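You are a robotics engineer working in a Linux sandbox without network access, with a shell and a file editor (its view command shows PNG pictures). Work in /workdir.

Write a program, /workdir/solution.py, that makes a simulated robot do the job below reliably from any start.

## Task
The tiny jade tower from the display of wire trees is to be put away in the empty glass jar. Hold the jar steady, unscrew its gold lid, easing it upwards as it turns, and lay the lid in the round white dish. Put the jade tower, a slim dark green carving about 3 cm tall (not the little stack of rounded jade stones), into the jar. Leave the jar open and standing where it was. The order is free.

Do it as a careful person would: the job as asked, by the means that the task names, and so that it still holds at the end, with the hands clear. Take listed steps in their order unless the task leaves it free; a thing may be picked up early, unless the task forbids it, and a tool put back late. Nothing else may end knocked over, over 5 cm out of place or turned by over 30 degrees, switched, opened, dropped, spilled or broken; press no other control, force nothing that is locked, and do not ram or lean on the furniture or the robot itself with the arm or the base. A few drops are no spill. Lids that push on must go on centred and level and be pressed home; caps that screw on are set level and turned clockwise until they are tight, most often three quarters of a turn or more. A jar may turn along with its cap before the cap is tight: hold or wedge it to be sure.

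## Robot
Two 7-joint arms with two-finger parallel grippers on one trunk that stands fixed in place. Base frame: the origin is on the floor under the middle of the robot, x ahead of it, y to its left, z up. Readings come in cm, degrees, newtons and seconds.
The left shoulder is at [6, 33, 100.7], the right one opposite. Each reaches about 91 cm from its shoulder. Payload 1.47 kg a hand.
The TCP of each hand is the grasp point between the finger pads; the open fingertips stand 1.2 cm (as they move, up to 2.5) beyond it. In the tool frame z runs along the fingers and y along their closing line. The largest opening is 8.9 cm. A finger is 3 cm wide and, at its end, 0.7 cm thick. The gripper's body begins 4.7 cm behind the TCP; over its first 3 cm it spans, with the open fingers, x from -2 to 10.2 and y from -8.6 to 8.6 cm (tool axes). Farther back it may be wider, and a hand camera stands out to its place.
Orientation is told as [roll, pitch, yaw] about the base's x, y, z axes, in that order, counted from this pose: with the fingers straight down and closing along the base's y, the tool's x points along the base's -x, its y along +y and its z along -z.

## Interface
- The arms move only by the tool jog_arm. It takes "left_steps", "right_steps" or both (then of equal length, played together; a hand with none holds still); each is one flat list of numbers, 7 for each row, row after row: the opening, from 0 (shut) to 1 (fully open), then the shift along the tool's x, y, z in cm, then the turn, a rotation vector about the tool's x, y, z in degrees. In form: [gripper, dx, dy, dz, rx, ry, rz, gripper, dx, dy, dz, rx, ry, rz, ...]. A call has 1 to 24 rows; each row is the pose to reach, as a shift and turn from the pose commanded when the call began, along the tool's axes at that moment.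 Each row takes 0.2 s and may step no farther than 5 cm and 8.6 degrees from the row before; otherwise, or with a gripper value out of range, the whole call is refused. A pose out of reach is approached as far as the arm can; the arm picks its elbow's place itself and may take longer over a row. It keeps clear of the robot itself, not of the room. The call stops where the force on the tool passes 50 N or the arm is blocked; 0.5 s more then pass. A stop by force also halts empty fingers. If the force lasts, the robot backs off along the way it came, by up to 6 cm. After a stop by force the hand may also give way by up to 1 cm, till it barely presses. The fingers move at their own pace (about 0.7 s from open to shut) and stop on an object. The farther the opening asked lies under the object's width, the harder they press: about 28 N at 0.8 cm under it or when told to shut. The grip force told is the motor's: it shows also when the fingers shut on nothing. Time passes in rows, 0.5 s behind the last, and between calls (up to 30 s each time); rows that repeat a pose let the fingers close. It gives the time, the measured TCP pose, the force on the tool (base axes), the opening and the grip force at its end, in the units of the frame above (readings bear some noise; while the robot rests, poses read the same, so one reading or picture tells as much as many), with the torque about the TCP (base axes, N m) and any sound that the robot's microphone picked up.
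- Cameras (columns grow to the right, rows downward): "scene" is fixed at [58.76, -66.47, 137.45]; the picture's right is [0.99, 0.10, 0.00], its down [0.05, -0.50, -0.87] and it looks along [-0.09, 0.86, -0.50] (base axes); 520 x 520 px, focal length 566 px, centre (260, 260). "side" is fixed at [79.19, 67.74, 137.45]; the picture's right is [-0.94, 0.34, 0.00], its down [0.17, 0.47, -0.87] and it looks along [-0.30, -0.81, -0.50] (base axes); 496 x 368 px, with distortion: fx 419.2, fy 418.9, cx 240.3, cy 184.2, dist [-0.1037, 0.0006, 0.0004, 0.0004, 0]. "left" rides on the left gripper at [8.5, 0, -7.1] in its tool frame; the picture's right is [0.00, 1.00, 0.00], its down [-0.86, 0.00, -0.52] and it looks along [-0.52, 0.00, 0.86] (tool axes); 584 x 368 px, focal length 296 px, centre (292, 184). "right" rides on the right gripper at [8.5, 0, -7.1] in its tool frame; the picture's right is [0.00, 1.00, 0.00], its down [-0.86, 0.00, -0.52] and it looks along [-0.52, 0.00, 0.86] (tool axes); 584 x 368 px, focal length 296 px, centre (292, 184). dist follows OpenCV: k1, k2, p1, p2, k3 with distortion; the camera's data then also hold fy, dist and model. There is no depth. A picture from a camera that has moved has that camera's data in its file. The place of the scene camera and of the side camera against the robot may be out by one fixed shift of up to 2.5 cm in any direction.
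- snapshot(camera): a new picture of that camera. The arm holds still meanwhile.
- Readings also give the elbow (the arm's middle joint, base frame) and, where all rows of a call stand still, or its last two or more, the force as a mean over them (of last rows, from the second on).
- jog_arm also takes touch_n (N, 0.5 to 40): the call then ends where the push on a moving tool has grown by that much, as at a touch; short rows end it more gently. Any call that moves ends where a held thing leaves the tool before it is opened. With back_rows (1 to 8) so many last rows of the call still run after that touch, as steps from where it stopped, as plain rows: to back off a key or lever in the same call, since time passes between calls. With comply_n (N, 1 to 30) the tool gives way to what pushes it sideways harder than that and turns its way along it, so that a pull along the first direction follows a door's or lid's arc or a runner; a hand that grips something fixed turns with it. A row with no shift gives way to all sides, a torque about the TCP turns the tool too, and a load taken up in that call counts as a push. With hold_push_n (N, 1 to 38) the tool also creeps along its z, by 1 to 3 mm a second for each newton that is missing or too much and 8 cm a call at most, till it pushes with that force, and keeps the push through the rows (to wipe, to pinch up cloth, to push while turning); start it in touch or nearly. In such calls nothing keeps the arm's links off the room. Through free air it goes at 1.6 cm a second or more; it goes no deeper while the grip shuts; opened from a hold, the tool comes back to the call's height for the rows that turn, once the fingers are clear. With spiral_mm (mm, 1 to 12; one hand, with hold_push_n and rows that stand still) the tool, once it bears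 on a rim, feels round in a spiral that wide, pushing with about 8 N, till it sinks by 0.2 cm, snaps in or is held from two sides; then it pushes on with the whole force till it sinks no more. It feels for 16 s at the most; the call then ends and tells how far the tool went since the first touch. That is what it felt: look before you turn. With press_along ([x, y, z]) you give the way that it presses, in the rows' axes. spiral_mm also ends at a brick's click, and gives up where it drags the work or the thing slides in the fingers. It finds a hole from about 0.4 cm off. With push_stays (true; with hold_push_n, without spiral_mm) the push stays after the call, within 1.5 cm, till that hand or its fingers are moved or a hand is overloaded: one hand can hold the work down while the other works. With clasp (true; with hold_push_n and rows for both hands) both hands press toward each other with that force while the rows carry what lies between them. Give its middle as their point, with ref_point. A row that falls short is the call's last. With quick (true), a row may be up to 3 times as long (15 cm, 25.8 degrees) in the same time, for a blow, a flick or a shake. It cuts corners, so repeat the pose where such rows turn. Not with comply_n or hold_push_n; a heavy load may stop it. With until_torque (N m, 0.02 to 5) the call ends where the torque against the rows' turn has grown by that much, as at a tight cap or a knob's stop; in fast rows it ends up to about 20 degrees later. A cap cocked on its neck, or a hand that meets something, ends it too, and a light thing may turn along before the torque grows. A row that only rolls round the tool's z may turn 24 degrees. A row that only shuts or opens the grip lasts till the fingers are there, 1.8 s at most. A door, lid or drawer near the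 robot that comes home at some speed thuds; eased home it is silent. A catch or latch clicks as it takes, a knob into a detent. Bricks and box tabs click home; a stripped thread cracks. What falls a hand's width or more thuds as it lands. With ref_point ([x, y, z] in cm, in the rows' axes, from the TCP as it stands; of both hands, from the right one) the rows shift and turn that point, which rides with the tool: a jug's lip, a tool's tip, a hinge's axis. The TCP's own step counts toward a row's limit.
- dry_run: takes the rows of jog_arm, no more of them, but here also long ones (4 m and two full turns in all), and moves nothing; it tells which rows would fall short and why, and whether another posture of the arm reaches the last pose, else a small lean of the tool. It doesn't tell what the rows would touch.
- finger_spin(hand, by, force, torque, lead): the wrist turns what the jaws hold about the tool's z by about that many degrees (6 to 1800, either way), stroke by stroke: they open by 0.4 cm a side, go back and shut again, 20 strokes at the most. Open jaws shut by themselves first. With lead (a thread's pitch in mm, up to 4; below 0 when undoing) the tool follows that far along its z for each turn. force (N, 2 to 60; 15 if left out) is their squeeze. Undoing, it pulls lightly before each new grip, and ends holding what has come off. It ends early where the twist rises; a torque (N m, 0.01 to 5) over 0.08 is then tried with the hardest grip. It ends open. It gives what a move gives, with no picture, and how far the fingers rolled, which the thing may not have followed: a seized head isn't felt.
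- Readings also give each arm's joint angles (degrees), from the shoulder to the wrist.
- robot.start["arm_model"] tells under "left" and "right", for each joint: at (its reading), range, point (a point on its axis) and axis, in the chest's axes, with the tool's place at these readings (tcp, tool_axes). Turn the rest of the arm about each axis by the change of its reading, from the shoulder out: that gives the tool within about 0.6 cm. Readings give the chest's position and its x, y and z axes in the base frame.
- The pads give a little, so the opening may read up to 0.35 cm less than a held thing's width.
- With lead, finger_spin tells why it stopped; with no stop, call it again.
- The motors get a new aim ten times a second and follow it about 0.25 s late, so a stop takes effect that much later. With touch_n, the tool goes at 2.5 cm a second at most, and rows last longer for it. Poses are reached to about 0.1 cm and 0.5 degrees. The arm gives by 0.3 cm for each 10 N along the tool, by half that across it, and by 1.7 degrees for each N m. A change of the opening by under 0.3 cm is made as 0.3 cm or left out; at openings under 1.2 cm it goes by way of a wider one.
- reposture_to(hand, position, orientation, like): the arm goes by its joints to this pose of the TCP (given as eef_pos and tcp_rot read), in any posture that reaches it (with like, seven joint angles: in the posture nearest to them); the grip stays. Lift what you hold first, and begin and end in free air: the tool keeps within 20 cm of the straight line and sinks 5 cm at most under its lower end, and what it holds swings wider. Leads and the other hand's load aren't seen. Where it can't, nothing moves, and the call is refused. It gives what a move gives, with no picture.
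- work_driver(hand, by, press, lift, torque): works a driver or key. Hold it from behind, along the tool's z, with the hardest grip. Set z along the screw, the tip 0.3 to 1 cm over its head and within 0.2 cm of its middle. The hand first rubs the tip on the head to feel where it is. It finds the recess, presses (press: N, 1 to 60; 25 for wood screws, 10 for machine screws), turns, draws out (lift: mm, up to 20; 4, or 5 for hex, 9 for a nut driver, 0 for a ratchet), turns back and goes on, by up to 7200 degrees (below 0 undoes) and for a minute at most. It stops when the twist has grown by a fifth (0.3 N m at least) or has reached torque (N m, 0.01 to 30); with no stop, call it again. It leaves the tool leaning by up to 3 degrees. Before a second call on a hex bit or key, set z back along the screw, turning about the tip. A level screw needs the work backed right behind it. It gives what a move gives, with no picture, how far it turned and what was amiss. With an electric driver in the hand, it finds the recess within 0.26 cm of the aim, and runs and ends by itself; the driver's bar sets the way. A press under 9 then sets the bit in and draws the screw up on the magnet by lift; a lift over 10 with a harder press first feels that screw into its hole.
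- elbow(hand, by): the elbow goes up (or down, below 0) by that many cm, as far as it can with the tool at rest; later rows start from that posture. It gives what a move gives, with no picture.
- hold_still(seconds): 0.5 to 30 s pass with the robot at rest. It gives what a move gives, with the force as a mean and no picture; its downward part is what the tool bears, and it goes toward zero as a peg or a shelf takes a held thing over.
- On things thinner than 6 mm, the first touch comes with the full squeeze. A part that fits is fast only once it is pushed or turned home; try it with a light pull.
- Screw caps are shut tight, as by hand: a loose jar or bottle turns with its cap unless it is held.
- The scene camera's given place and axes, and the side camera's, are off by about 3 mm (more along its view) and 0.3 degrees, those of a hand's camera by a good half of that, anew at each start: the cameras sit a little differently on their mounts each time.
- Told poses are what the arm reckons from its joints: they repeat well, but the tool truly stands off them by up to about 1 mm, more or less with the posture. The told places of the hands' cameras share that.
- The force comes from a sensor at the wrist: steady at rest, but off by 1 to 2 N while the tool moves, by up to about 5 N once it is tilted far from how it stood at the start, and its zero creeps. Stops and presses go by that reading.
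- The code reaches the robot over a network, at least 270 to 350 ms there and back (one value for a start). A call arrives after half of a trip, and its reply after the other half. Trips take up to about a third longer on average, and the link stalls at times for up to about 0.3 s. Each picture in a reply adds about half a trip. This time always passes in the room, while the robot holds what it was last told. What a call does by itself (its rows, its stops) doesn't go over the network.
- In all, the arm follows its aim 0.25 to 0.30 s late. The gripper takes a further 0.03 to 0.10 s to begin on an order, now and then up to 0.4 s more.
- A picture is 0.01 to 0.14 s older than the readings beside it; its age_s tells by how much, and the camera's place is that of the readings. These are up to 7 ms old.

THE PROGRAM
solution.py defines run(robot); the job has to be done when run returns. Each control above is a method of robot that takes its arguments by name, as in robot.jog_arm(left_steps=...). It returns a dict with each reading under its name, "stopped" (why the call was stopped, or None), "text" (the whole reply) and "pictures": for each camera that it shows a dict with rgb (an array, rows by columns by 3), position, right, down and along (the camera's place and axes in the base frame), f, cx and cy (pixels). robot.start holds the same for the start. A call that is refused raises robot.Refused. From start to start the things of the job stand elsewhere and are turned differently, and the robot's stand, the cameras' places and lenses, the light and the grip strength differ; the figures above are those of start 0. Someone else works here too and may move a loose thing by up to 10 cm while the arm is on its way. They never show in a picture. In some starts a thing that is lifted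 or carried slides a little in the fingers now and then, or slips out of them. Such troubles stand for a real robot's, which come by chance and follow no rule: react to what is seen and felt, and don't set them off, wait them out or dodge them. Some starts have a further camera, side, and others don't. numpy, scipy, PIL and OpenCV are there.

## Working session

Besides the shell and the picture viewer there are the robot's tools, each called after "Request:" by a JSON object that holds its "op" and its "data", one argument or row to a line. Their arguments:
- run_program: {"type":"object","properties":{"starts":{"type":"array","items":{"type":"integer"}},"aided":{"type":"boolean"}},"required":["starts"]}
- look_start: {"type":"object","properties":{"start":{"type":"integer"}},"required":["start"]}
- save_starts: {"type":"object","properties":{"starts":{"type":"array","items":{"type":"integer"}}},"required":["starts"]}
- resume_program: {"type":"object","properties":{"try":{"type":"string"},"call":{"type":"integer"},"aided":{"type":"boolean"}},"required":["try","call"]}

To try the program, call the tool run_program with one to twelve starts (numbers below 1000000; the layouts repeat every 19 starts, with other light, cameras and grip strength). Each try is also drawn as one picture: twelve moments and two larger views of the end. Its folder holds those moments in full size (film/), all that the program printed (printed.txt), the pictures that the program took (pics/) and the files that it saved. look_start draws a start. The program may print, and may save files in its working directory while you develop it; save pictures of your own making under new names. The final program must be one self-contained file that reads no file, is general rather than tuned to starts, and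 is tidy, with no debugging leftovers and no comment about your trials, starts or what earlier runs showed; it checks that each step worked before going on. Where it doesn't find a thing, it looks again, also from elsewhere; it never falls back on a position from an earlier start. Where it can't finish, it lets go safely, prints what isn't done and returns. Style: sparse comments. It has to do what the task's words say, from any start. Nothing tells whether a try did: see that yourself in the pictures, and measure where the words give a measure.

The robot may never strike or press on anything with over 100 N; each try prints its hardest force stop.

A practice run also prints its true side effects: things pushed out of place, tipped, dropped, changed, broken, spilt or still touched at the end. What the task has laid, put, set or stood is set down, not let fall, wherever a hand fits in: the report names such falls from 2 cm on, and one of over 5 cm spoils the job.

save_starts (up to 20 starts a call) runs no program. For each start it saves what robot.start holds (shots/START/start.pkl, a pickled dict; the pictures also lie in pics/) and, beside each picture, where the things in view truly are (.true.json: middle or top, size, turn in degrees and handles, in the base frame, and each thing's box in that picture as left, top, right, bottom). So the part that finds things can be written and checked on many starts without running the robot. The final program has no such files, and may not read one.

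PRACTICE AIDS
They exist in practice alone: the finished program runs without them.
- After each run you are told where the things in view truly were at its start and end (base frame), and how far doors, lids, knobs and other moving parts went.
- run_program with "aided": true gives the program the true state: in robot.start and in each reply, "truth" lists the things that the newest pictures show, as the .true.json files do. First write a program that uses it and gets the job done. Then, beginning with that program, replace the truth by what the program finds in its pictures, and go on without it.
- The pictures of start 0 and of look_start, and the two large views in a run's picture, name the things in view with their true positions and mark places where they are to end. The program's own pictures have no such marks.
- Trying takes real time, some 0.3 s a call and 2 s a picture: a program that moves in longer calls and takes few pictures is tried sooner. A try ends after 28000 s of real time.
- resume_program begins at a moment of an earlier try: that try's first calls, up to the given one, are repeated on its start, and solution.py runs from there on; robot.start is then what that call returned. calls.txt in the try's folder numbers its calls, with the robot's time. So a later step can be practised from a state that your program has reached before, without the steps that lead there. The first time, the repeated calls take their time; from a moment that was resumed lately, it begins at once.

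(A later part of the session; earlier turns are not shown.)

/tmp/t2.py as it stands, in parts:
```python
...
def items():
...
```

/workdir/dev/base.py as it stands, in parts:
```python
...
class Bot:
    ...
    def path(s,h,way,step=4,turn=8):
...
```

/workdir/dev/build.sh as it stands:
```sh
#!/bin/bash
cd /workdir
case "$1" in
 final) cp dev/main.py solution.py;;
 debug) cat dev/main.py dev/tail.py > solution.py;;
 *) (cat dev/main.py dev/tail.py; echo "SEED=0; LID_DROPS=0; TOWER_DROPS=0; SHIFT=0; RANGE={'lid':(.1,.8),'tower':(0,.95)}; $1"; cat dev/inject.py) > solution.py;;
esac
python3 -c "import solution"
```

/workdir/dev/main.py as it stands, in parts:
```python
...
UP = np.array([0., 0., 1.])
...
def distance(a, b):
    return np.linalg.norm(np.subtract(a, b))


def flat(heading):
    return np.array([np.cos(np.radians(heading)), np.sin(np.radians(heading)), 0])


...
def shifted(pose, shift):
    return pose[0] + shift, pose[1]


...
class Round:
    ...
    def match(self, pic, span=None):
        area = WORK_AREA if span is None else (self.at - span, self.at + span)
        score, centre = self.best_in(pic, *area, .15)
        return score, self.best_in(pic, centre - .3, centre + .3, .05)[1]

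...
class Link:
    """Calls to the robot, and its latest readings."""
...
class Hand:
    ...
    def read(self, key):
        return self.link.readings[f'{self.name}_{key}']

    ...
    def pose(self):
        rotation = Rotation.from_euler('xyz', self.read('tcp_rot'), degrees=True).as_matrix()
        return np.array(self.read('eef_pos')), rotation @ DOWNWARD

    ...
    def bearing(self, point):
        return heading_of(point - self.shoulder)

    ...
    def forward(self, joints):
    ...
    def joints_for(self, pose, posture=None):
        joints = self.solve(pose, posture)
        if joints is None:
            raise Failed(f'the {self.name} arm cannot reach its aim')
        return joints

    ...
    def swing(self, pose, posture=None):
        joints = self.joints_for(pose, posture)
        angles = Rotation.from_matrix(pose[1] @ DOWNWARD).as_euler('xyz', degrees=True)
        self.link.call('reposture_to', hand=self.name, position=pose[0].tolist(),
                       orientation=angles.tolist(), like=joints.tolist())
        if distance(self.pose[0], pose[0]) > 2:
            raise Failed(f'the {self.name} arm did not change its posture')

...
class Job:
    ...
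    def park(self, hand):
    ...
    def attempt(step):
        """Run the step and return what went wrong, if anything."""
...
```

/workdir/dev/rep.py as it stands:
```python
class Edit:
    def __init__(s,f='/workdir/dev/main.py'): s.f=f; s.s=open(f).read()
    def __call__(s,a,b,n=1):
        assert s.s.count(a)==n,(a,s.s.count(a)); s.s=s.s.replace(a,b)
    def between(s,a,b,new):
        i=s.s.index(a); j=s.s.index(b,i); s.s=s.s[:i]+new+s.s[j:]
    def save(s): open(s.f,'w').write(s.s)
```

View /workdir/runs/022_start202/pics/100_right.png

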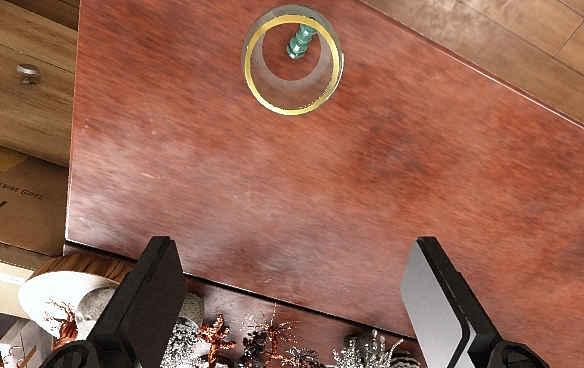

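Request:
{"op": "run_program", "data": {
  "starts": [212,213,214,215,216,217,218,5003,70412,314159,600021,987654]
}}

```text
start 212: the program ran to its end; ended at 154 s after 79 calls; force stops 0; side effects: none; picture: runs/023_start212/film.png
truly, at the start (base frame, cm): empty bead jar middle [53.1, 0.9, 82.6], turned -83.0 degrees; bead dish middle [67.4, 24.3, 80.6], turned -95.0 degrees; jade carving middle [82.0, -5.8, 85.4], turned -90.0 degrees; lid of the empty bead jar middle [53.1, 0.9, 86.9], turned -83.0 degrees
truly, at the end (base frame, cm): empty bead jar middle [53.1, 0.9, 82.6], turned -80.0 degrees; bead dish middle [67.5, 24.2, 80.6], turned -95.0 degrees; jade carving middle [52.2, 2.1, 80.0], turned -85.0 degrees; trailing bead plant middle [80.3, 55.3, 83.7], turned -90.0 degrees; flat copper tree middle [80.8, 43.9, 82.1], turned -90.0 degrees
Done: the lid is in the dish and the tower in the jar.

start 213: the program ran to its end; ended at 164 s after 81 calls; force stops 0; side effects: none; picture: runs/023_start213/film.png
truly, at the start (base frame, cm): empty bead jar middle [56.3, 12.3, 82.6], turned 141.0 degrees; bead dish middle [45.6, 32.4, 80.6], turned 132.0 degrees; jade carving middle [77.0, -5.8, 85.4], turned -90.0 degrees; lid of the empty bead jar middle [56.3, 12.3, 86.9], turned 141.0 degrees
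truly, at the end (base frame, cm): empty bead jar middle [56.4, 12.2, 82.6], turned 141.0 degrees; bead dish middle [45.5, 32.4, 80.6], turned 132.0 degrees; jade carving middle [55.5, 13.3, 80.0], turned -100.0 degrees; lid of the empty bead jar middle [45.5, 32.3, 79.4], turned 56.0 degrees; trailing bead plant middle [75.3, 55.3, 83.7], turned -90.0 degrees; flat copper tree middle [75.8, 43.9, 82.1], turned -90.0 degrees; white pitted pebble middle [76.8, -5.9, 82.2], turned -90.0 degrees; lacy copper tree middle [80.1, 66.1, 84.6], turned -90.0 degrees; coiled wire willow middle [79.7, -7.9, 90.3], turned -90.0 degrees; mixed chip tree middle [86.0, 53.3, 84.3], turned -90.0 degrees; little copper tree middle [76.1, 34.6, 82.0], turned -90.0 degrees; bead lavender pot middle [75.7, 2.3, 83.3], turned -90.0 degrees
Done: the lid is in the dish and the tower in the jar.

start 214: the program ran to its end; ended at 150 s after 79 calls; force stops 0; side effects: none; picture: runs/023_start214/film.png
truly, at the start (base frame, cm): empty bead jar middle [40.4, 27.3, 82.6], turned -1.0 degrees; bead dish middle [48.1, 46.9, 80.6], turned 163.0 degrees; jade carving middle [77.0, -0.8, 85.4], turned -90.0 degrees; lid of the empty bead jar middle [40.4, 27.3, 86.9], turned -1.0 degrees
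truly, at the end (base frame, cm): empty bead jar middle [40.6, 27.4, 82.6], turned -2.0 degrees; bead dish middle [48.0, 46.9, 80.6], turned 162.0 degrees; jade carving middle [39.9, 28.7, 80.0], turned -84.0 degrees; lid of the empty bead jar middle [48.0, 46.9, 79.4], turned -84.0 degrees; trailing bead plant middle [75.3, 60.3, 83.7], turned -90.0 degrees; flat copper tree middle [75.8, 48.9, 82.1], turned -90.0 degrees; little copper tree middle [76.1, 39.7, 82.0], turned -90.0 degrees; lacy copper tree middle [80.1, 71.1, 84.6], turned -90.0 degrees; mixed chip tree middle [86.0, 58.3, 84.3], turned -90.0 degrees; white pitted pebble middle [76.8, -0.9, 82.2], turned -90.0 degrees; small bead plant middle [74.2, 31.5, 81.5], turned -90.0 degrees; coiled wire willow middle [79.7, -2.9, 90.3], turned -90.0 degrees
Done: the lid is in the dish and the tower in the jar.

start 215: the program ran to its end; ended at 165 s after 81 calls; force stops 0; side effects: none; picture: runs/023_start215/film.png
truly, at the start (base frame, cm): empty bead jar middle [65.6, 2.4, 82.6], turned -34.0 degrees; bead dish middle [48.1, 25.6, 80.6], turned 40.0 degrees; jade carving middle [77.0, -5.8, 85.4], turned -90.0 degrees; lid of the empty bead jar middle [65.6, 2.4, 86.9], turned -34.0 degrees
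truly, at the end (base frame, cm): empty bead jar middle [65.3, 2.4, 82.6], turned -33.0 degrees; bead dish middle [47.8, 25.6, 80.6], turned 40.0 degrees; jade carving middle [66.0, 1.2, 79.9], turned -116.0 degrees; trailing bead plant middle [75.3, 55.3, 83.7], turned -90.0 degrees; flat copper tree middle [75.8, 43.9, 82.1], turned -90.0 degrees; lid of the empty bead jar middle [47.8, 25.6, 79.4], turned -115.0 degrees; white pitted pebble middle [76.8, -5.9, 82.2], turned -90.0 degrees; lacy copper tree middle [80.1, 66.1, 84.6], turned -90.0 degrees; coiled wire willow middle [79.7, -7.9, 90.3], turned -90.0 degrees; mixed chip tree middle [86.0, 53.3, 84.3], turned -90.0 degrees; little copper tree middle [76.1, 34.6, 82.0], turned -90.0 degrees; bead lavender pot middle [75.7, 2.3, 83.3], turned -90.0 degrees
Done: the lid is in the dish and the tower in the jar.

start 216: the program ran to its end; ended at 153 s after 79 calls; force stops 0; side effects: none; picture: runs/023_start216/film.png
truly, at the start (base frame, cm): empty bead jar middle [41.3, 14.8, 82.6], turned 112.0 degrees; bead dish middle [55.6, 33.2, 80.6], turned -49.0 degrees; jade carving middle [77.0, -5.8, 85.4], turned -90.0 degrees; lid of the empty bead jar middle [41.3, 14.8, 86.9], turned 112.0 degrees
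truly, at the end (base frame, cm): empty bead jar middle [41.0, 14.5, 82.6], turned 116.0 degrees; bead dish middle [55.4, 33.2, 80.6], turned -49.0 degrees; jade carving middle [39.8, 15.1, 79.9], turned -65.0 degrees; lid of the empty bead jar middle [55.3, 33.2, 79.4], turned 38.0 degrees; trailing bead plant middle [75.3, 55.3, 83.7], turned -90.0 degrees; flat copper tree middle [75.8, 43.9, 82.1], turned -90.0 degrees; lacy copper tree middle [80.1, 66.1, 84.6], turned -90.0 degrees; white pitted pebble middle [76.8, -5.9, 82.2], turned -90.0 degrees; coiled wire willow middle [79.7, -7.9, 90.3], turned -90.0 degrees; mixed chip tree middle [86.0, 53.3, 84.3], turned -90.0 degrees; little copper tree middle [76.1, 34.6, 82.0], turned -90.0 degrees; bead lavender pot middle [75.7, 2.3, 83.3], turned -90.0 degrees
Done: the lid is in the dish and the tower in the jar.

start 217: the program ran to its end; ended at 153 s after 79 calls; force stops 0; side effects: none; picture: runs/023_start217/film.png
truly, at the start (base frame, cm): empty bead jar middle [55.0, 11.2, 82.6], turned 28.0 degrees; bead dish middle [62.7, 42.7, 80.6], turned -111.0 degrees; jade carving middle [82.0, -5.8, 85.4], turned -90.0 degrees; lid of the empty bead jar middle [55.0, 11.2, 86.9], turned 28.0 degrees; white pitted pebble middle [81.8, -5.9, 82.2], turned -90.0 degrees
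truly, at the end (base frame, cm): empty bead jar middle [55.1, 11.1, 82.6], turned 27.0 degrees; bead dish middle [62.7, 42.7, 80.6], turned -111.0 degrees; jade carving middle [54.0, 12.1, 80.0], turned -85.0 degrees; lid of the empty bead jar middle [62.7, 42.6, 79.4], turned -52.0 degrees; trailing bead plant middle [80.3, 55.3, 83.7], turned -90.0 degrees; flat copper tree middle [80.8, 43.9, 82.1], turned -90.0 degrees
Done: the lid is in the dish and the tower in the jar.

start 218: the program ran to its end; ended at 160 s after 81 calls; force stops 0; side effects: none; picture: runs/023_start218/film.png
truly, at the start (base frame, cm): empty bead jar middle [58.3, 25.1, 82.6], turned -102.0 degrees; bead dish middle [49.3, 45.8, 80.6], turned -17.0 degrees; jade carving middle [77.0, -0.8, 85.4], turned -90.0 degrees; lid of the empty bead jar middle [58.3, 25.1, 86.9], turned -102.0 degrees
truly, at the end (base frame, cm): empty bead jar middle [57.9, 25.0, 82.6], turned -94.0 degrees; bead dish middle [49.2, 45.8, 80.6], turned -17.0 degrees; jade carving middle [57.0, 25.7, 79.0], turned -118.0 degrees; lid of the empty bead jar middle [49.1, 45.8, 79.4], turned 179.0 degrees; trailing bead plant middle [75.3, 60.3, 83.7], turned -90.0 degrees; flat copper tree middle [75.8, 48.9, 82.1], turned -90.0 degrees; little copper tree middle [76.1, 39.6, 82.0], turned -90.0 degrees; lacy copper tree middle [80.1, 71.1, 84.6], turned -90.0 degrees; mixed chip tree middle [86.0, 58.3, 84.3], turned -90.0 degrees; white pitted pebble middle [76.8, -0.9, 82.2], turned -90.0 degrees; small bead plant middle [74.2, 31.4, 81.5], turned -90.0 degrees; coiled wire willow middle [79.7, -2.9, 90.3], turned -90.0 degrees
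Done: the lid is in the dish and the tower in the jar.

start 5003: the program ran to its end; ended at 172 s after 81 calls; force stops 0; side effects: none; picture: runs/023_start5003/film.png
truly, at the start (base frame, cm): empty bead jar middle [65.6, 2.4, 82.6], turned -34.0 degrees; bead dish middle [48.1, 25.6, 80.6], turned 40.0 degrees; jade carving middle [77.0, -5.8, 85.4], turned -90.0 degrees; lid of the empty bead jar middle [65.6, 2.4, 86.9], turned -34.0 degrees
truly, at the end (base frame, cm): empty bead jar middle [65.5, 2.4, 82.6], turned -34.0 degrees; bead dish middle [47.8, 25.6, 80.6], turned 39.0 degrees; jade carving middle [66.6, 1.6, 79.9], turned -95.0 degrees; flat copper tree middle [75.8, 43.9, 82.1], turned -90.0 degrees; lid of the empty bead jar middle [47.7, 25.6, 79.4], turned -114.0 degrees; white pitted pebble middle [76.8, -5.9, 82.2], turned -90.0 degrees; coiled wire willow middle [79.7, -7.9, 90.3], turned -90.0 degrees; little copper tree middle [76.1, 34.6, 82.0], turned -90.0 degrees; bead lavender pot middle [75.7, 2.3, 83.3], turned -90.0 degrees
Done: the lid is in the dish and the tower in the jar.

start 70412: the program ran to its end; ended at 187 s after 98 calls; force stops 0; side effects: none; picture: runs/023_start70412/film.png
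truly, at the start (base frame, cm): empty bead jar middle [43.5, 8.3, 82.6], turned 18.0 degrees; bead dish middle [53.1, 51.8, 80.6], turned -140.0 degrees; jade carving middle [77.0, -0.8, 85.4], turned -90.0 degrees; lid of the empty bead jar middle [43.5, 8.3, 86.9], turned 18.0 degrees
truly, at the end (base frame, cm): empty bead jar middle [43.3, 8.2, 82.6], turned 19.0 degrees; bead dish middle [52.9, 51.7, 80.6], turned -140.0 degrees; jade carving middle [42.9, 6.8, 80.0], turned -50.0 degrees; lid of the empty bead jar middle [53.0, 51.6, 79.4], turned -62.0 degrees; trailing bead plant middle [75.3, 60.3, 83.7], turned -90.0 degrees; flat copper tree middle [75.8, 48.9, 82.1], turned -90.0 degrees; little copper tree middle [76.1, 39.6, 82.0], turned -90.0 degrees; lacy copper tree middle [80.1, 71.1, 84.6], turned -90.0 degrees; mixed chip tree middle [86.0, 58.3, 84.3], turned -90.0 degrees; white pitted pebble middle [76.8, -0.9, 82.2], turned -90.0 degrees; small bead plant middle [74.2, 31.4, 81.5], turned -90.0 degrees; coiled wire willow middle [79.7, -2.9, 90.3], turned -90.0 degrees
Problem: the left hand lost what it held.
Done: the lid is in the dish and the tower in the jar.

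start 314159: the program ran to its end; ended at 153 s after 82 calls; force stops 0; side effects: none; picture: runs/023_start314159/film.png
truly, at the start (base frame, cm): empty bead jar middle [63.6, 15.6, 82.6], turned -138.0 degrees; bead dish middle [50.8, 27.8, 80.6], turned 1.0 degrees; jade carving middle [82.0, -0.8, 85.4], turned -90.0 degrees; lid of the empty bead jar middle [63.6, 15.6, 86.9], turned -138.0 degrees
truly, at the end (base frame, cm): empty bead jar middle [63.8, 15.5, 82.6], turned -139.0 degrees; bead dish middle [51.0, 27.8, 80.6], turned 1.0 degrees; jade carving middle [64.5, 14.6, 79.0], turned -143.0 degrees; lid of the empty bead jar middle [51.1, 27.8, 79.4], turned 144.0 degrees; bead lavender pot middle [80.7, 7.3, 83.3], turned -90.0 degrees; garnet chip tree middle [81.2, 20.9, 82.1], turned -90.0 degrees; amber chip tree middle [84.4, 13.1, 86.2], turned -90.0 degrees; white pitted pebble middle [81.8, -0.9, 82.2], turned -90.0 degrees; small bead plant middle [79.2, 31.4, 81.5], turned -90.0 degrees; coiled wire willow middle [84.7, -2.9, 90.3], turned -90.0 degrees; black chip tree middle [87.6, 26.3, 83.8], turned -90.0 degrees; crooked copper tree middle [91.2, 18.8, 84.5], turned -90.0 degrees; blue crystal tree middle [92.8, 7.1, 84.6], turned -90.0 degrees; trailing bead plant middle [80.3, 60.3, 83.7], turned -90.0 degrees; brown chip sapling middle [94.3, 14.9, 81.4], turned -90.0 degrees; little copper tree middle [81.1, 39.6, 82.0], turned -90.0 degrees
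Problem: the right arm fell short of its aim.
Done: the lid is in the dish and the tower in the jar.

start 600021: the program ran to its end; ended at 155 s after 79 calls; force stops 0; side effects: none; picture: runs/023_start600021/film.png
truly, at the start (base frame, cm): empty bead jar middle [46.9, 26.9, 82.6], turned -99.0 degrees; bead dish middle [56.5, 45.0, 80.6], turned -114.0 degrees; jade carving middle [77.0, -5.8, 85.4], turned -90.0 degrees; lid of the empty bead jar middle [46.9, 26.9, 86.9], turned -99.0 degrees
truly, at the end (base frame, cm): empty bead jar middle [46.9, 26.8, 82.6], turned -100.0 degrees; bead dish middle [56.3, 45.0, 80.6], turned -113.0 degrees; jade carving middle [45.2, 27.1, 80.1], turned -46.0 degrees; lid of the empty bead jar middle [56.3, 44.9, 79.4], turned -180.0 degrees; trailing bead plant middle [75.3, 55.3, 83.7], turned -90.0 degrees; flat copper tree middle [75.8, 43.9, 82.1], turned -90.0 degrees; lacy copper tree middle [80.1, 66.1, 84.6], turned -90.0 degrees; white pitted pebble middle [76.8, -5.9, 82.2], turned -90.0 degrees; coiled wire willow middle [79.7, -7.9, 90.3], turned -90.0 degrees; mixed chip tree middle [86.0, 53.3, 84.3], turned -90.0 degrees; little copper tree middle [76.1, 34.6, 82.0], turned -90.0 degrees; bead lavender pot middle [75.7, 2.3, 83.3], turned -90.0 degrees
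Done: the lid is in the dish and the tower in the jar.

start 987654: the program ran to its end; ended at 149 s after 79 calls; force stops 0; side effects: none; picture: runs/023_start987654/film.png
truly, at the start (base frame, cm): empty bead jar middle [50.9, 11.4, 82.6], turned -161.0 degrees; bead dish middle [59.0, 30.8, 80.6], turned -165.0 degrees; jade carving middle [77.0, -5.8, 85.4], turned -90.0 degrees; lid of the empty bead jar middle [50.9, 11.4, 86.9], turned -161.0 degrees
truly, at the end (base frame, cm): empty bead jar middle [50.9, 11.3, 82.6], turned -161.0 degrees; bead dish middle [59.0, 30.8, 80.6], turned -164.0 degrees; jade carving middle [50.3, 12.7, 80.0], turned -109.0 degrees; trailing bead plant middle [75.3, 55.3, 83.7], turned -90.0 degrees; lid of the empty bead jar middle [59.0, 30.9, 79.4], turned 112.0 degrees; flat copper tree middle [75.8, 43.9, 82.1], turned -90.0 degrees; lacy copper tree middle [80.1, 66.1, 84.6], turned -90.0 degrees; white pitted pebble middle [76.8, -5.9, 82.2], turned -90.0 degrees; coiled wire willow middle [79.7, -7.9, 90.3], turned -90.0 degrees; mixed chip tree middle [86.0, 53.3, 84.3], turned -90.0 degrees; little copper tree middle [76.1, 34.6, 82.0], turned -90.0 degrees; bead lavender pot middle [75.7, 2.3, 83.3], turned -90.0 degrees
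Done: the lid is in the dish and the tower in the jar.
```

```bash
cd /workdir && python3 - <<'EOF'
import glob
from PIL import Image
def last(run,cam):
    return sorted(glob.glob(f'runs/{run}/pics/*_{cam}.png'))
a=last('023_start212','left'); print(a[-2:])
b=last('023_start314159','right'); print(b)
ims=[Image.open(a[-1]),Image.open(b[-1])]
o=Image.new('RGB',(sum(i.width for i in ims),max(i.height for i in ims)))
x=0
for i in ims: o.paste(i,(x,0)); x+=i.width
o.save('/tmp/check.png')
EOF
cat runs/023_start314159/calls.txt | sed -n 48,82p | tr '\n' ';'
```

```text
['runs/023_start212/pics/052_left.png', 'runs/023_start212/pics/061_left.png']
['runs/023_start314159/pics/000_right.png', 'runs/023_start314159/pics/006_right.png', 'runs/023_start314159/pics/009_right.png', 'runs/023_start314159/pics/074_right.png', 'runs/023_start314159/pics/076_right.png', 'runs/023_start314159/pics/079_right.png', 'runs/023_start314159/pics/081_right.png', 'runs/023_start314159/pics/083_right.png', 'runs/023_start314159/pics/086_right.png', 'runs/023_start314159/pics/094_right.png', 'runs/023_start314159/pics/096_right.png', 'runs/023_start314159/pics/105_right.png']
48 94.9 s reposture_to;49 96.1 s jog_arm;50 97.5 s jog_arm;51 99.5 s jog_arm;52 101.2 s jog_arm;53 104.8 s reposture_to;54 106.9 s jog_arm;55 107.2 s snapshot;56 109.5 s jog_arm;57 109.8 s snapshot;58 112.5 s jog_arm;59 112.8 s snapshot;60 114.7 s jog_arm;61 115.0 s snapshot;62 117.4 s jog_arm;63 117.7 s snapshot;64 120.5 s jog_arm;65 120.8 s snapshot;66 123.3 s jog_arm;67 125.0 s jog_arm;68 126.7 s jog_arm;69 129.5 s jog_arm;70 130.5 s jog_arm;71 132.6 s jog_arm;72 132.8 s snapshot;73 135.0 s jog_arm;74 135.3 s snapshot;75 138.2 s jog_arm;76 139.6 s jog_arm;77 141.0 s jog_arm;78 142.3 s jog_arm;79 148.1 s jog_arm;80 150.8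 s jog_arm;81 151.1 s snapshot;82 152.5 s jog_arm;
```

View /workdir/runs/023_start70412/film.png

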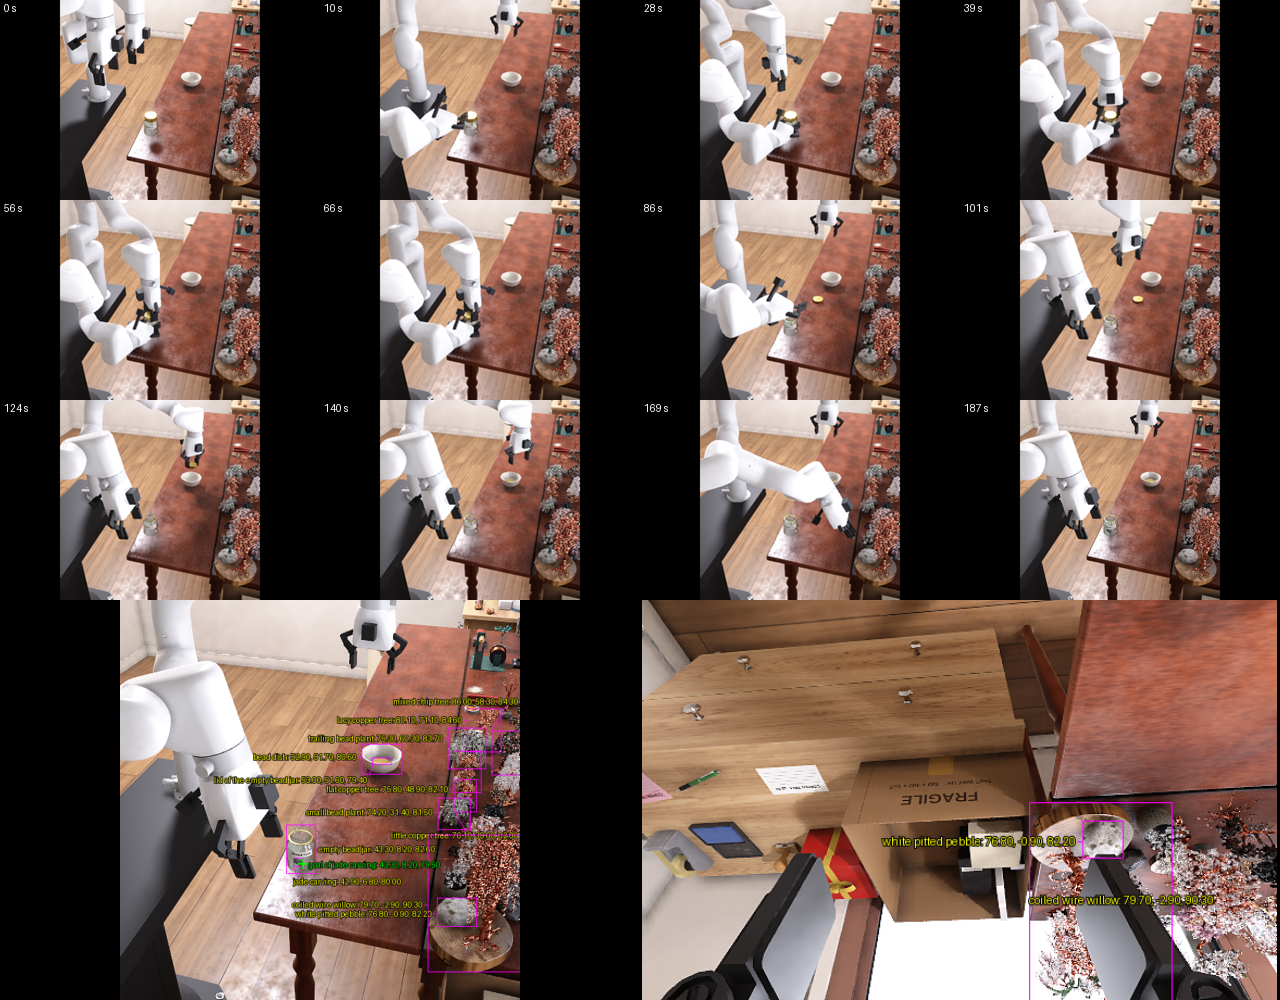

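View /workdir/runs/023_start314159/film.png

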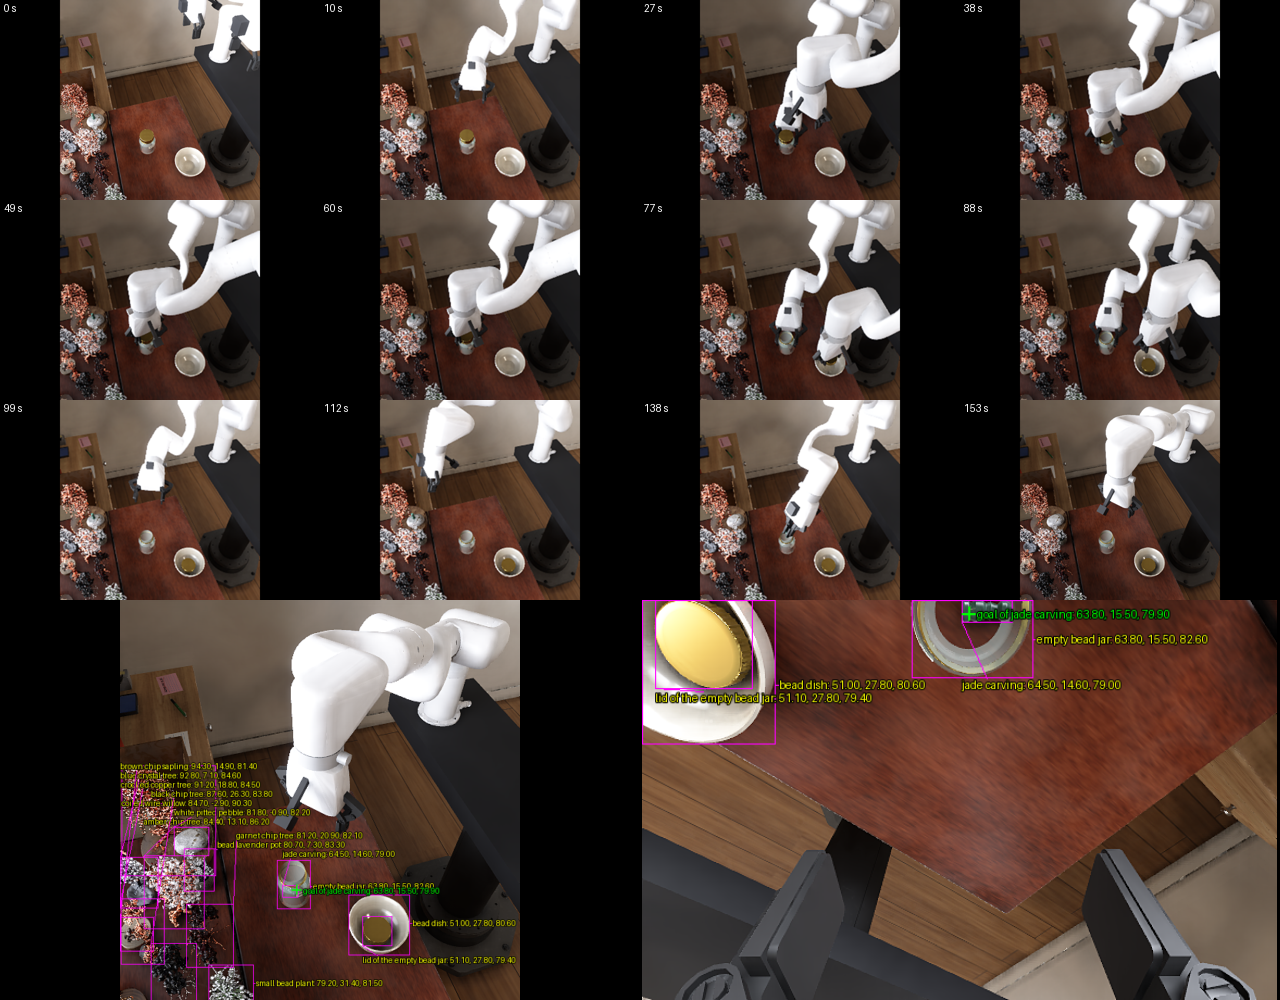

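View /tmp/check.png

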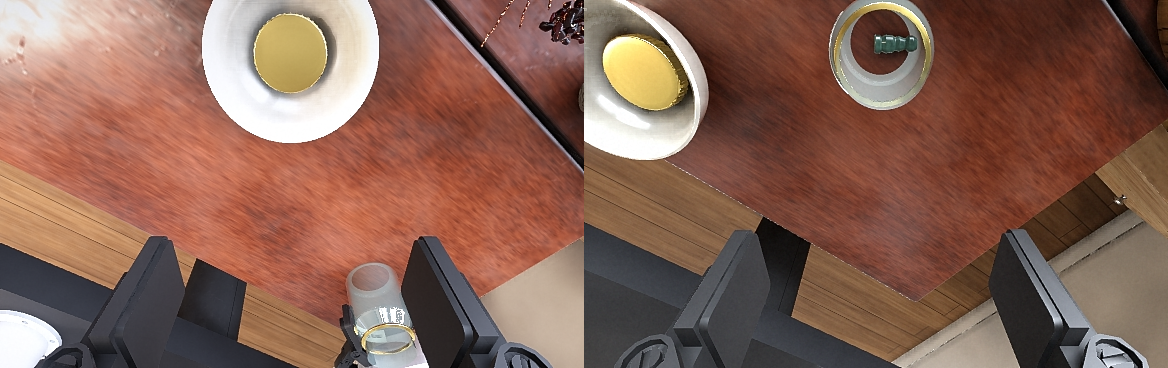

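```bash
cd /workdir && cp dev/main.py dev/main_24of24.py && python3 - <<'EOF'
import pickle,glob
s=open('dev/main.py').read()
m=pickle.load(open(sorted(glob.glob('shots/*/start.pkl'))[0],'rb'))
s+=f'''

def run(robot):
    robot.start.setdefault('arm_model', {m['arm_model']!r})
    for k in ('chest axes','chest position'):
        robot.start.setdefault(k, {{'chest axes': {m['chest axes']!r}, 'chest position': {m['chest position']!r}}}[k])
    if 'right_eef_pos' not in robot.start:
        robot.start.update({{k:v for k,v in robot.hold_still(seconds=.5).items() if k!='pictures'}})
    c=Link.call
    def call(self,control,**a):
        r=c(self,control,**a); print(control,len(a.get('right_steps',[]))//7,r['right_eef_pos'],r['right_tcp_rot'],r['right_joint angles'],r['stopped'],r['text'][-420:] if control=='jog_arm' else ''); return r
    Link.call=call
    j=Job(robot); print(j.right.pose[0],j.right.read('tcp_rot'),j.right.joints)
    j.attempt(lambda:j.park(j.right))
    j.attempt(lambda:j.park(j.right))
'''
open('solution.py','w').write(s)
EOF
python3 -c "import solution"
```

```text
(no output)
```

Request:
{"op": "resume_program", "data": {
  "try": "023_start314159",
  "call": 80
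}}

```text
start 314159: the program ran to its end; ended at 153 s after 2 calls; force stops 0; side effects: none; picture: runs/024_start314159/film.png
truly, at the start (base frame, cm): empty bead jar middle [63.6, 15.6, 82.6], turned -138.0 degrees; bead dish middle [50.8, 27.8, 80.6], turned 1.0 degrees; jade carving middle [82.0, -0.8, 85.4], turned -90.0 degrees; lid of the empty bead jar middle [63.6, 15.6, 86.9], turned -138.0 degrees
truly, at the end (base frame, cm): empty bead jar middle [63.8, 15.5, 82.6], turned -139.0 degrees; bead dish middle [51.0, 27.8, 80.6], turned 1.0 degrees; jade carving middle [64.5, 14.6, 79.0], turned -143.0 degrees; lid of the empty bead jar middle [51.1, 27.8, 79.4], turned 144.0 degrees; bead lavender pot middle [80.7, 7.3, 83.3], turned -90.0 degrees; garnet chip tree middle [81.2, 20.9, 82.1], turned -90.0 degrees; amber chip tree middle [84.4, 13.1, 86.2], turned -90.0 degrees; white pitted pebble middle [81.8, -0.9, 82.2], turned -90.0 degrees; coiled wire willow middle [84.7, -2.9, 90.3], turned -90.0 degrees; small bead plant middle [79.2, 31.4, 81.5], turned -90.0 degrees; black chip tree middle [87.6, 26.3, 83.8], turned -90.0 degrees; crooked copper tree middle [91.2, 18.8, 84.5], turned -90.0 degrees; blue crystal tree middle [92.8, 7.1, 84.6], turned -90.0 degrees; trailing bead plant middle [80.3, 60.3, 83.7], turned -90.0 degrees; brown chip sapling middle [94.3, 14.9, 81.4], turned -90.0 degrees; little copper tree middle [81.1, 39.6, 82.0], turned -90.0 degrees
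[59.   11.87 95.73] [0.2, 0.1, -140.2] [41.1 62.1 -3.7 23.   3.1 94.8 -0.1]
jog_arm 24 [57.25, 10.79, 96.17] [0.3, 0.1, -140.2] [40.4, 76.0, -2.8, -4.4, 2.6, 108.3, 0.7] None : 0.1
right_joint angles: [40.4, 76.0, -2.8, -4.4, 2.6, 108.3, 0.7]
right_elbow: [28.79, -14.01, 102.68]
right hand out of reach, approached as far as the arm can: row 1 (row 1: joint 4 at its end (1 is at the shoulder); short by 1.7 cm and 0.0 degrees)
right joints allow a turn about the tool's z of: [170.0, -170.0]
chest position: [-0.02, -0.01, 100.7]
chest axes: [[1.0, 0.0, 0.0], [0.0, 1.0, 0.0], [0.0, 0.0, 1.0]]
Problem: the right arm fell short of its aim.
jog_arm 24 [57.09, 10.73, 96.26] [0.2, -0.4, -140.2] [40.4, 75.4, -2.7, -3.5, 2.6, 108.5, 0.7] None : 0.0
right_joint angles: [40.4, 75.4, -2.7, -3.5, 2.6, 108.5, 0.7]
right_elbow: [28.79, -13.88, 103.01]
right hand out of reach, approached as far as the arm can: row 1 (row 1: joint 4 at its end (1 is at the shoulder); short by 3.0 cm and 0.0 degrees)
right joints allow a turn about the tool's z of: [170.0, -170.0]
chest position: [-0.02, -0.01, 100.7]
chest axes: [[1.0, 0.0, 0.0], [0.0, 1.0, 0.0], [0.0, 0.0, 1.0]]
Problem: the right arm fell short of its aim.
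```

```bash
cd /workdir && dev/build.sh final && python3 - <<'EOF'
import glob,re,collections
rows=collections.defaultdict(list)
for f in sorted(glob.glob('runs/01[5-9]_start*/notes.txt')+glob.glob('runs/021_start*/notes.txt')):
    for l in open(f):
        m=re.match(r'(\d+) t=\S+ (\S+) (\S+) ([lr]) (\[[^]]*\]).* q (\[[^]]*\])',l)
        if m:
            q=eval(m[6]); 
            if q[3]<45: rows[(m[4],re.sub(r'put_\w+_away/|/move|approach/','',m[3]))].append((q[3],f.split('/')[1],m[5]))
for k,v in rows.items():
    v.sort(); print(k,len(v),[(a,b) for a,b,c in v[:4]],v[0][2])
import pickle,sys,numpy as np
sys.path.insert(0,'dev'); import main as M
class R: pass
r=R(); r.start=pickle.load(open(sorted(glob.glob('shots/*/start.pkl'))[0],'rb'))
j=M.Job(r); h=j.right; print(h.limits)
for q4 in range(-5,60,5):
    p,Rm,piv,ax=h.forward(np.array([0,60,0,q4,0,90,0.])); print(q4,round(M.distance(piv[5],piv[1]),2),end='; ')
EOF
```

```text
('r', 'tower_in_jar/overlook/travel') 27 [(21.0, '021_start135'), (25.1, '017_start108'), (26.3, '017_start111'), (28.8, '018_start118')] [55.71, 15.38, 96.0]
('l', 'unscrew') 3 [(39.1, '016_start57'), (40.6, '019_start133'), (40.9, '018_start114')] [61.27, -8.35, 94.8]
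('r', 'find_tower/views_of/travel') 6 [(39.6, '017_start103'), (41.4, '018_start122'), (42.4, '016_start60'), (42.7, '019_start133')] [73.45, 0.64, 97.6]
('l', 'pick_tower/travel') 1 [(22.3, '019_start130')] [57.82, 10.38, 93.78]
('l', 'pick_tower/take_flat') 1 [(21.0, '019_start130')] [57.72, 10.47, 94.11]
('l', 'drop_tower/move') 1 [(21.1, '019_start130')] [57.74, 10.46, 94.12]
('l', 'drop_tower/set_fingers') 2 [(22.6, '019_start130'), (22.6, '019_start130')] [57.74, 10.46, 94.12]
('l', 'withdraw/back_off/rise') 1 [(24.2, '019_start130')] [57.73, 10.44, 94.22]
('l', 'pick_lid/search/travel') 5 [(24.8, '019_start131'), (28.5, '019_start131'), (28.6, '019_start131'), (28.7, '019_start131')] [57.82, -6.32, 106.08]
('r', 'drop_tower/move') 1 [(42.3, '021_start134')] [49.94, 20.02, 94.3]
('r', 'withdraw/back_off/rise') 1 [(40.3, '021_start134')] [49.92, 20.0, 95.0]
[[-175. -116. -175.   -3. -175.  -95. -175.]
 [ 175.  118.  175.  181.  175.  178.  175.]]
-5 62.99; 0 63.61; 5 64.1; 10 64.48; 15 64.74; 20 64.87; 25 64.88; 30 64.77; 35 64.53; 40 64.17; 45 63.69; 50 63.1; 55 62.38; 
```

```bash
cd /workdir/dev && python3 - <<'EOF'
from rep import Edit
rep=Edit()
rep("HOLD_POSTURE = [36, 10, -5, 130, 125, 55, -150]\n","HOLD_POSTURE = [36, 10, -5, 130, 125, 55, -150]\nSTRAIGHT_ELBOW = 23\n")
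rep("        self.zero, self.limits = np.array(model['at']), np.array(model['range']).T\n",
    "        self.zero, self.limits = np.array(model['at']), (np.array(model['range']) + (6, -6)).T\n        self.limits[0, 3] = STRAIGHT_ELBOW + 12\n")
rep("self.limits[0] + 6, self.limits[1] - 6)","*self.limits)")
rep('''        goal, joints = self.joints_for(pose, posture), self.joints
''','''        if self.joints[3] < STRAIGHT_ELBOW + 7:
            # A straight elbow may bend the wrong way unless the arm is led by its joints.
            self.swing(shifted(self.pose, 2 * UP - 6 * flat(self.bearing(self.pose[0]))), self.joints)
        goal, joints = self.joints_for(pose, posture), self.joints
''')
rep.save()
EOF
cd /workdir && python3 - <<'EOF'
import pickle,glob
s=open('dev/main.py').read()
m=pickle.load(open(sorted(glob.glob('shots/*/start.pkl'))[0],'rb'))
s+=f'''

def run(robot):
    robot.start.setdefault('arm_model', {m['arm_model']!r})
    c=Link.call
    def call(self,control,**a):
        r=c(self,control,**a); print(control,len(a.get('right_steps',[]))//7,r['right_eef_pos'],r['right_tcp_rot'],r['right_joint angles'],r['stopped']); return r
    Link.call=call
    j=Job(robot); print(j.right.pose[0],j.right.read('tcp_rot'),j.right.joints)
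    j.attempt(lambda:j.park(j.right))
'''
open('solution.py','w').write(s)
EOF
python3 -c "import solution"; sed -n 1,60p dev/plan_test.py
```

```text
import sys,time; sys.path.insert(0,'/workdir/dev')
from main import *; import main; from data import shots,JAR,LID,DISH,TOW
np.set_printoptions(precision=1,suppress=True,linewidth=200)
class Rb: pass
class Stop(Exception): pass
def plan(job,f,*a):
    out=[]
    def approach(thing,options,posture=None):
        t=time.time()
        try:
            hand,gap,poses,*m=job.choose(thing,options(),posture); R=poses[-1][1]
            q=hand.solve(poses[-1],posture)
            room=clearance(np.vstack([hand_points(p,gap) for p in poses]),job.obstacles(thing))
            out.append(f"{hand.name[0]} h{heading_of(-R[:,0]) if posture is None else m[0]-hand.bearing(thing.at):.0f} t{np.degrees(np.arccos(-R[2,2])):.0f} j7 {q[6]:.0f} room {min(room,9):.1f} {time.time()-t:.1f}s")
        except Failed as e: out.append('NONE')
        raise Stop
    job.approach=approach
    try: f(*a)
    except Stop: pass
    return out[0]
def setup(s,K):
    r=Rb(); r.start=s; j=Job(r)
    j.jar.at=at_height(K[JAR]['centre'],LID_TOP); j.dish.at=at_height(K[DISH]['centre'],DISH_RIM)
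    j.park=lambda h:None; j.right.swing=lambda *a:None
    return j
def put(j,h,pose,gap):
    j.link.readings={**j.link.readings,h+'_eef_pos':pose[0],h+'_tcp_rot':Rotation.from_matrix(pose[1]@DOWNWARD).as_euler('xyz',degrees=True),h+'_finger_gap':gap}
if __name__=='__main__':
  for i,s,K in shots():
    t0=time.time(); j=setup(s,K); jar=j.jar.at; dish=j.dish.at; j.survey.__func__
    j.left.swing=lambda *a:None; j.jar.at=j.dish.at=None; j.survey(); e=[distance(j.jar.at,jar),distance(j.dish.at,dish)]; ts=time.time()-t0; j.jar.at,j.dish.at=jar,dish
    o=[plan(j,j.hold_jar)]
    h=j.right.bearing(jar)+27; first=lean(h+145,0); inward=-flat(j.left.bearing(jar))
    o.append('slide %d'%next(k for k in range(9) if j.left.solve((at_height(jar+k*inward,94.7),first)) is not None)); o.append(str(j.left.solve((at_height(jar+8*inward,99.7),first)) is not None))
    put(j,'left',(at_height(jar,91.5),lean(h+215,0)),5.2); j.left.load=np.array([0,0,1.85]); o.append(plan(j,j.lay_lid)); j.left.load=None
    o.append(plan(j,j.lid_in_dish))
    j.tower.at=np.array(K[TOW]['centre']); j.tower.axis=UP; j.tower.stand=j.tower.at-1.6*UP; o.append(plan(j,j.pick_tower))
    put(j,'right',(np.array([68,-5,93.]),lean(0,33)),1.27); j.right.load=np.array([.2,0,2.5]); o.append(plan(j,j.drop_tower,j.right))
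    put(j,'right',(np.array([68,-5,93.]),lean(j.right.bearing(jar)-20,33)),1.27);put(j,'left',j.left.rest,8.9); o.append(plan(j,j.tower_in_jar,[j.right,j.left]))
    print(i,jar[:2],np.array(e),'%.1fs'%ts,' | '.join(o))
  print(j.right.limits)
```

Request:
{"op": "resume_program", "data": {
  "try": "023_start314159",
  "call": 80
}}

```text
start 314159: the program ran to its end; ended at 158 s after 2 calls; force stops 0; side effects: none; picture: runs/025_start314159/film.png
truly, at the start (base frame, cm): empty bead jar middle [63.6, 15.6, 82.6], turned -138.0 degrees; bead dish middle [50.8, 27.8, 80.6], turned 1.0 degrees; jade carving middle [82.0, -0.8, 85.4], turned -90.0 degrees; lid of the empty bead jar middle [63.6, 15.6, 86.9], turned -138.0 degrees
truly, at the end (base frame, cm): empty bead jar middle [63.8, 15.5, 82.6], turned -139.0 degrees; bead dish middle [51.0, 27.8, 80.6], turned 1.0 degrees; jade carving middle [64.5, 14.6, 79.0], turned -143.0 degrees; lid of the empty bead jar middle [51.1, 27.8, 79.4], turned 144.0 degrees; trailing bead plant middle [80.3, 60.3, 83.7], turned -90.0 degrees; flat copper tree middle [80.8, 48.9, 82.1], turned -90.0 degrees
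[59.   11.87 95.73] [0.2, 0.1, -140.2] [41.1 62.1 -3.7 23.   3.1 94.8 -0.1]
reposture_to 0 [54.39, 8.01, 97.76] [0.2, 0.2, -140.2] [41.9, 33.8, -2.4, 68.5, 1.1, 77.5, -0.1] None
jog_arm 23 [46.03, -20.01, 105.97] [-0.2, -14.8, -4.8] [32.0, -22.3, -9.1, 127.3, -11.9, 62.1, -147.6] None
```

Request:
{"op": "resume_program", "data": {
  "try": "023_start314159",
  "call": 82
}}

```text
start 314159: the program ran to its end; ended at 160 s after 2 calls; force stops 0; side effects: none; picture: runs/026_start314159/film.png
truly, at the start (base frame, cm): empty bead jar middle [63.6, 15.6, 82.6], turned -138.0 degrees; bead dish middle [50.8, 27.8, 80.6], turned 1.0 degrees; jade carving middle [82.0, -0.8, 85.4], turned -90.0 degrees; lid of the empty bead jar middle [63.6, 15.6, 86.9], turned -138.0 degrees
truly, at the end (base frame, cm): empty bead jar middle [63.8, 15.5, 82.6], turned -139.0 degrees; bead dish middle [51.0, 27.8, 80.6], turned 1.0 degrees; jade carving middle [64.5, 14.6, 79.0], turned -143.0 degrees; lid of the empty bead jar middle [51.1, 27.8, 79.4], turned 144.0 degrees; trailing bead plant middle [80.3, 60.3, 83.7], turned -90.0 degrees; flat copper tree middle [80.8, 48.9, 82.1], turned -90.0 degrees
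[57.23 10.79 96.11] [0.1, -0.1, -140.2] [ 40.4  75.8  -2.4  -3.8   2.4 108.2   0.7]
reposture_to 0 [52.63, 6.89, 98.18] [0.1, 0.0, -140.2] [42.5, 28.7, -2.7, 75.7, 1.2, 75.6, 0.0] None
jog_arm 22 [46.0, -20.04, 105.95] [0.1, -14.8, -4.9] [31.9, -22.4, -9.1, 127.5, -11.7, 61.9, -147.7] None
```

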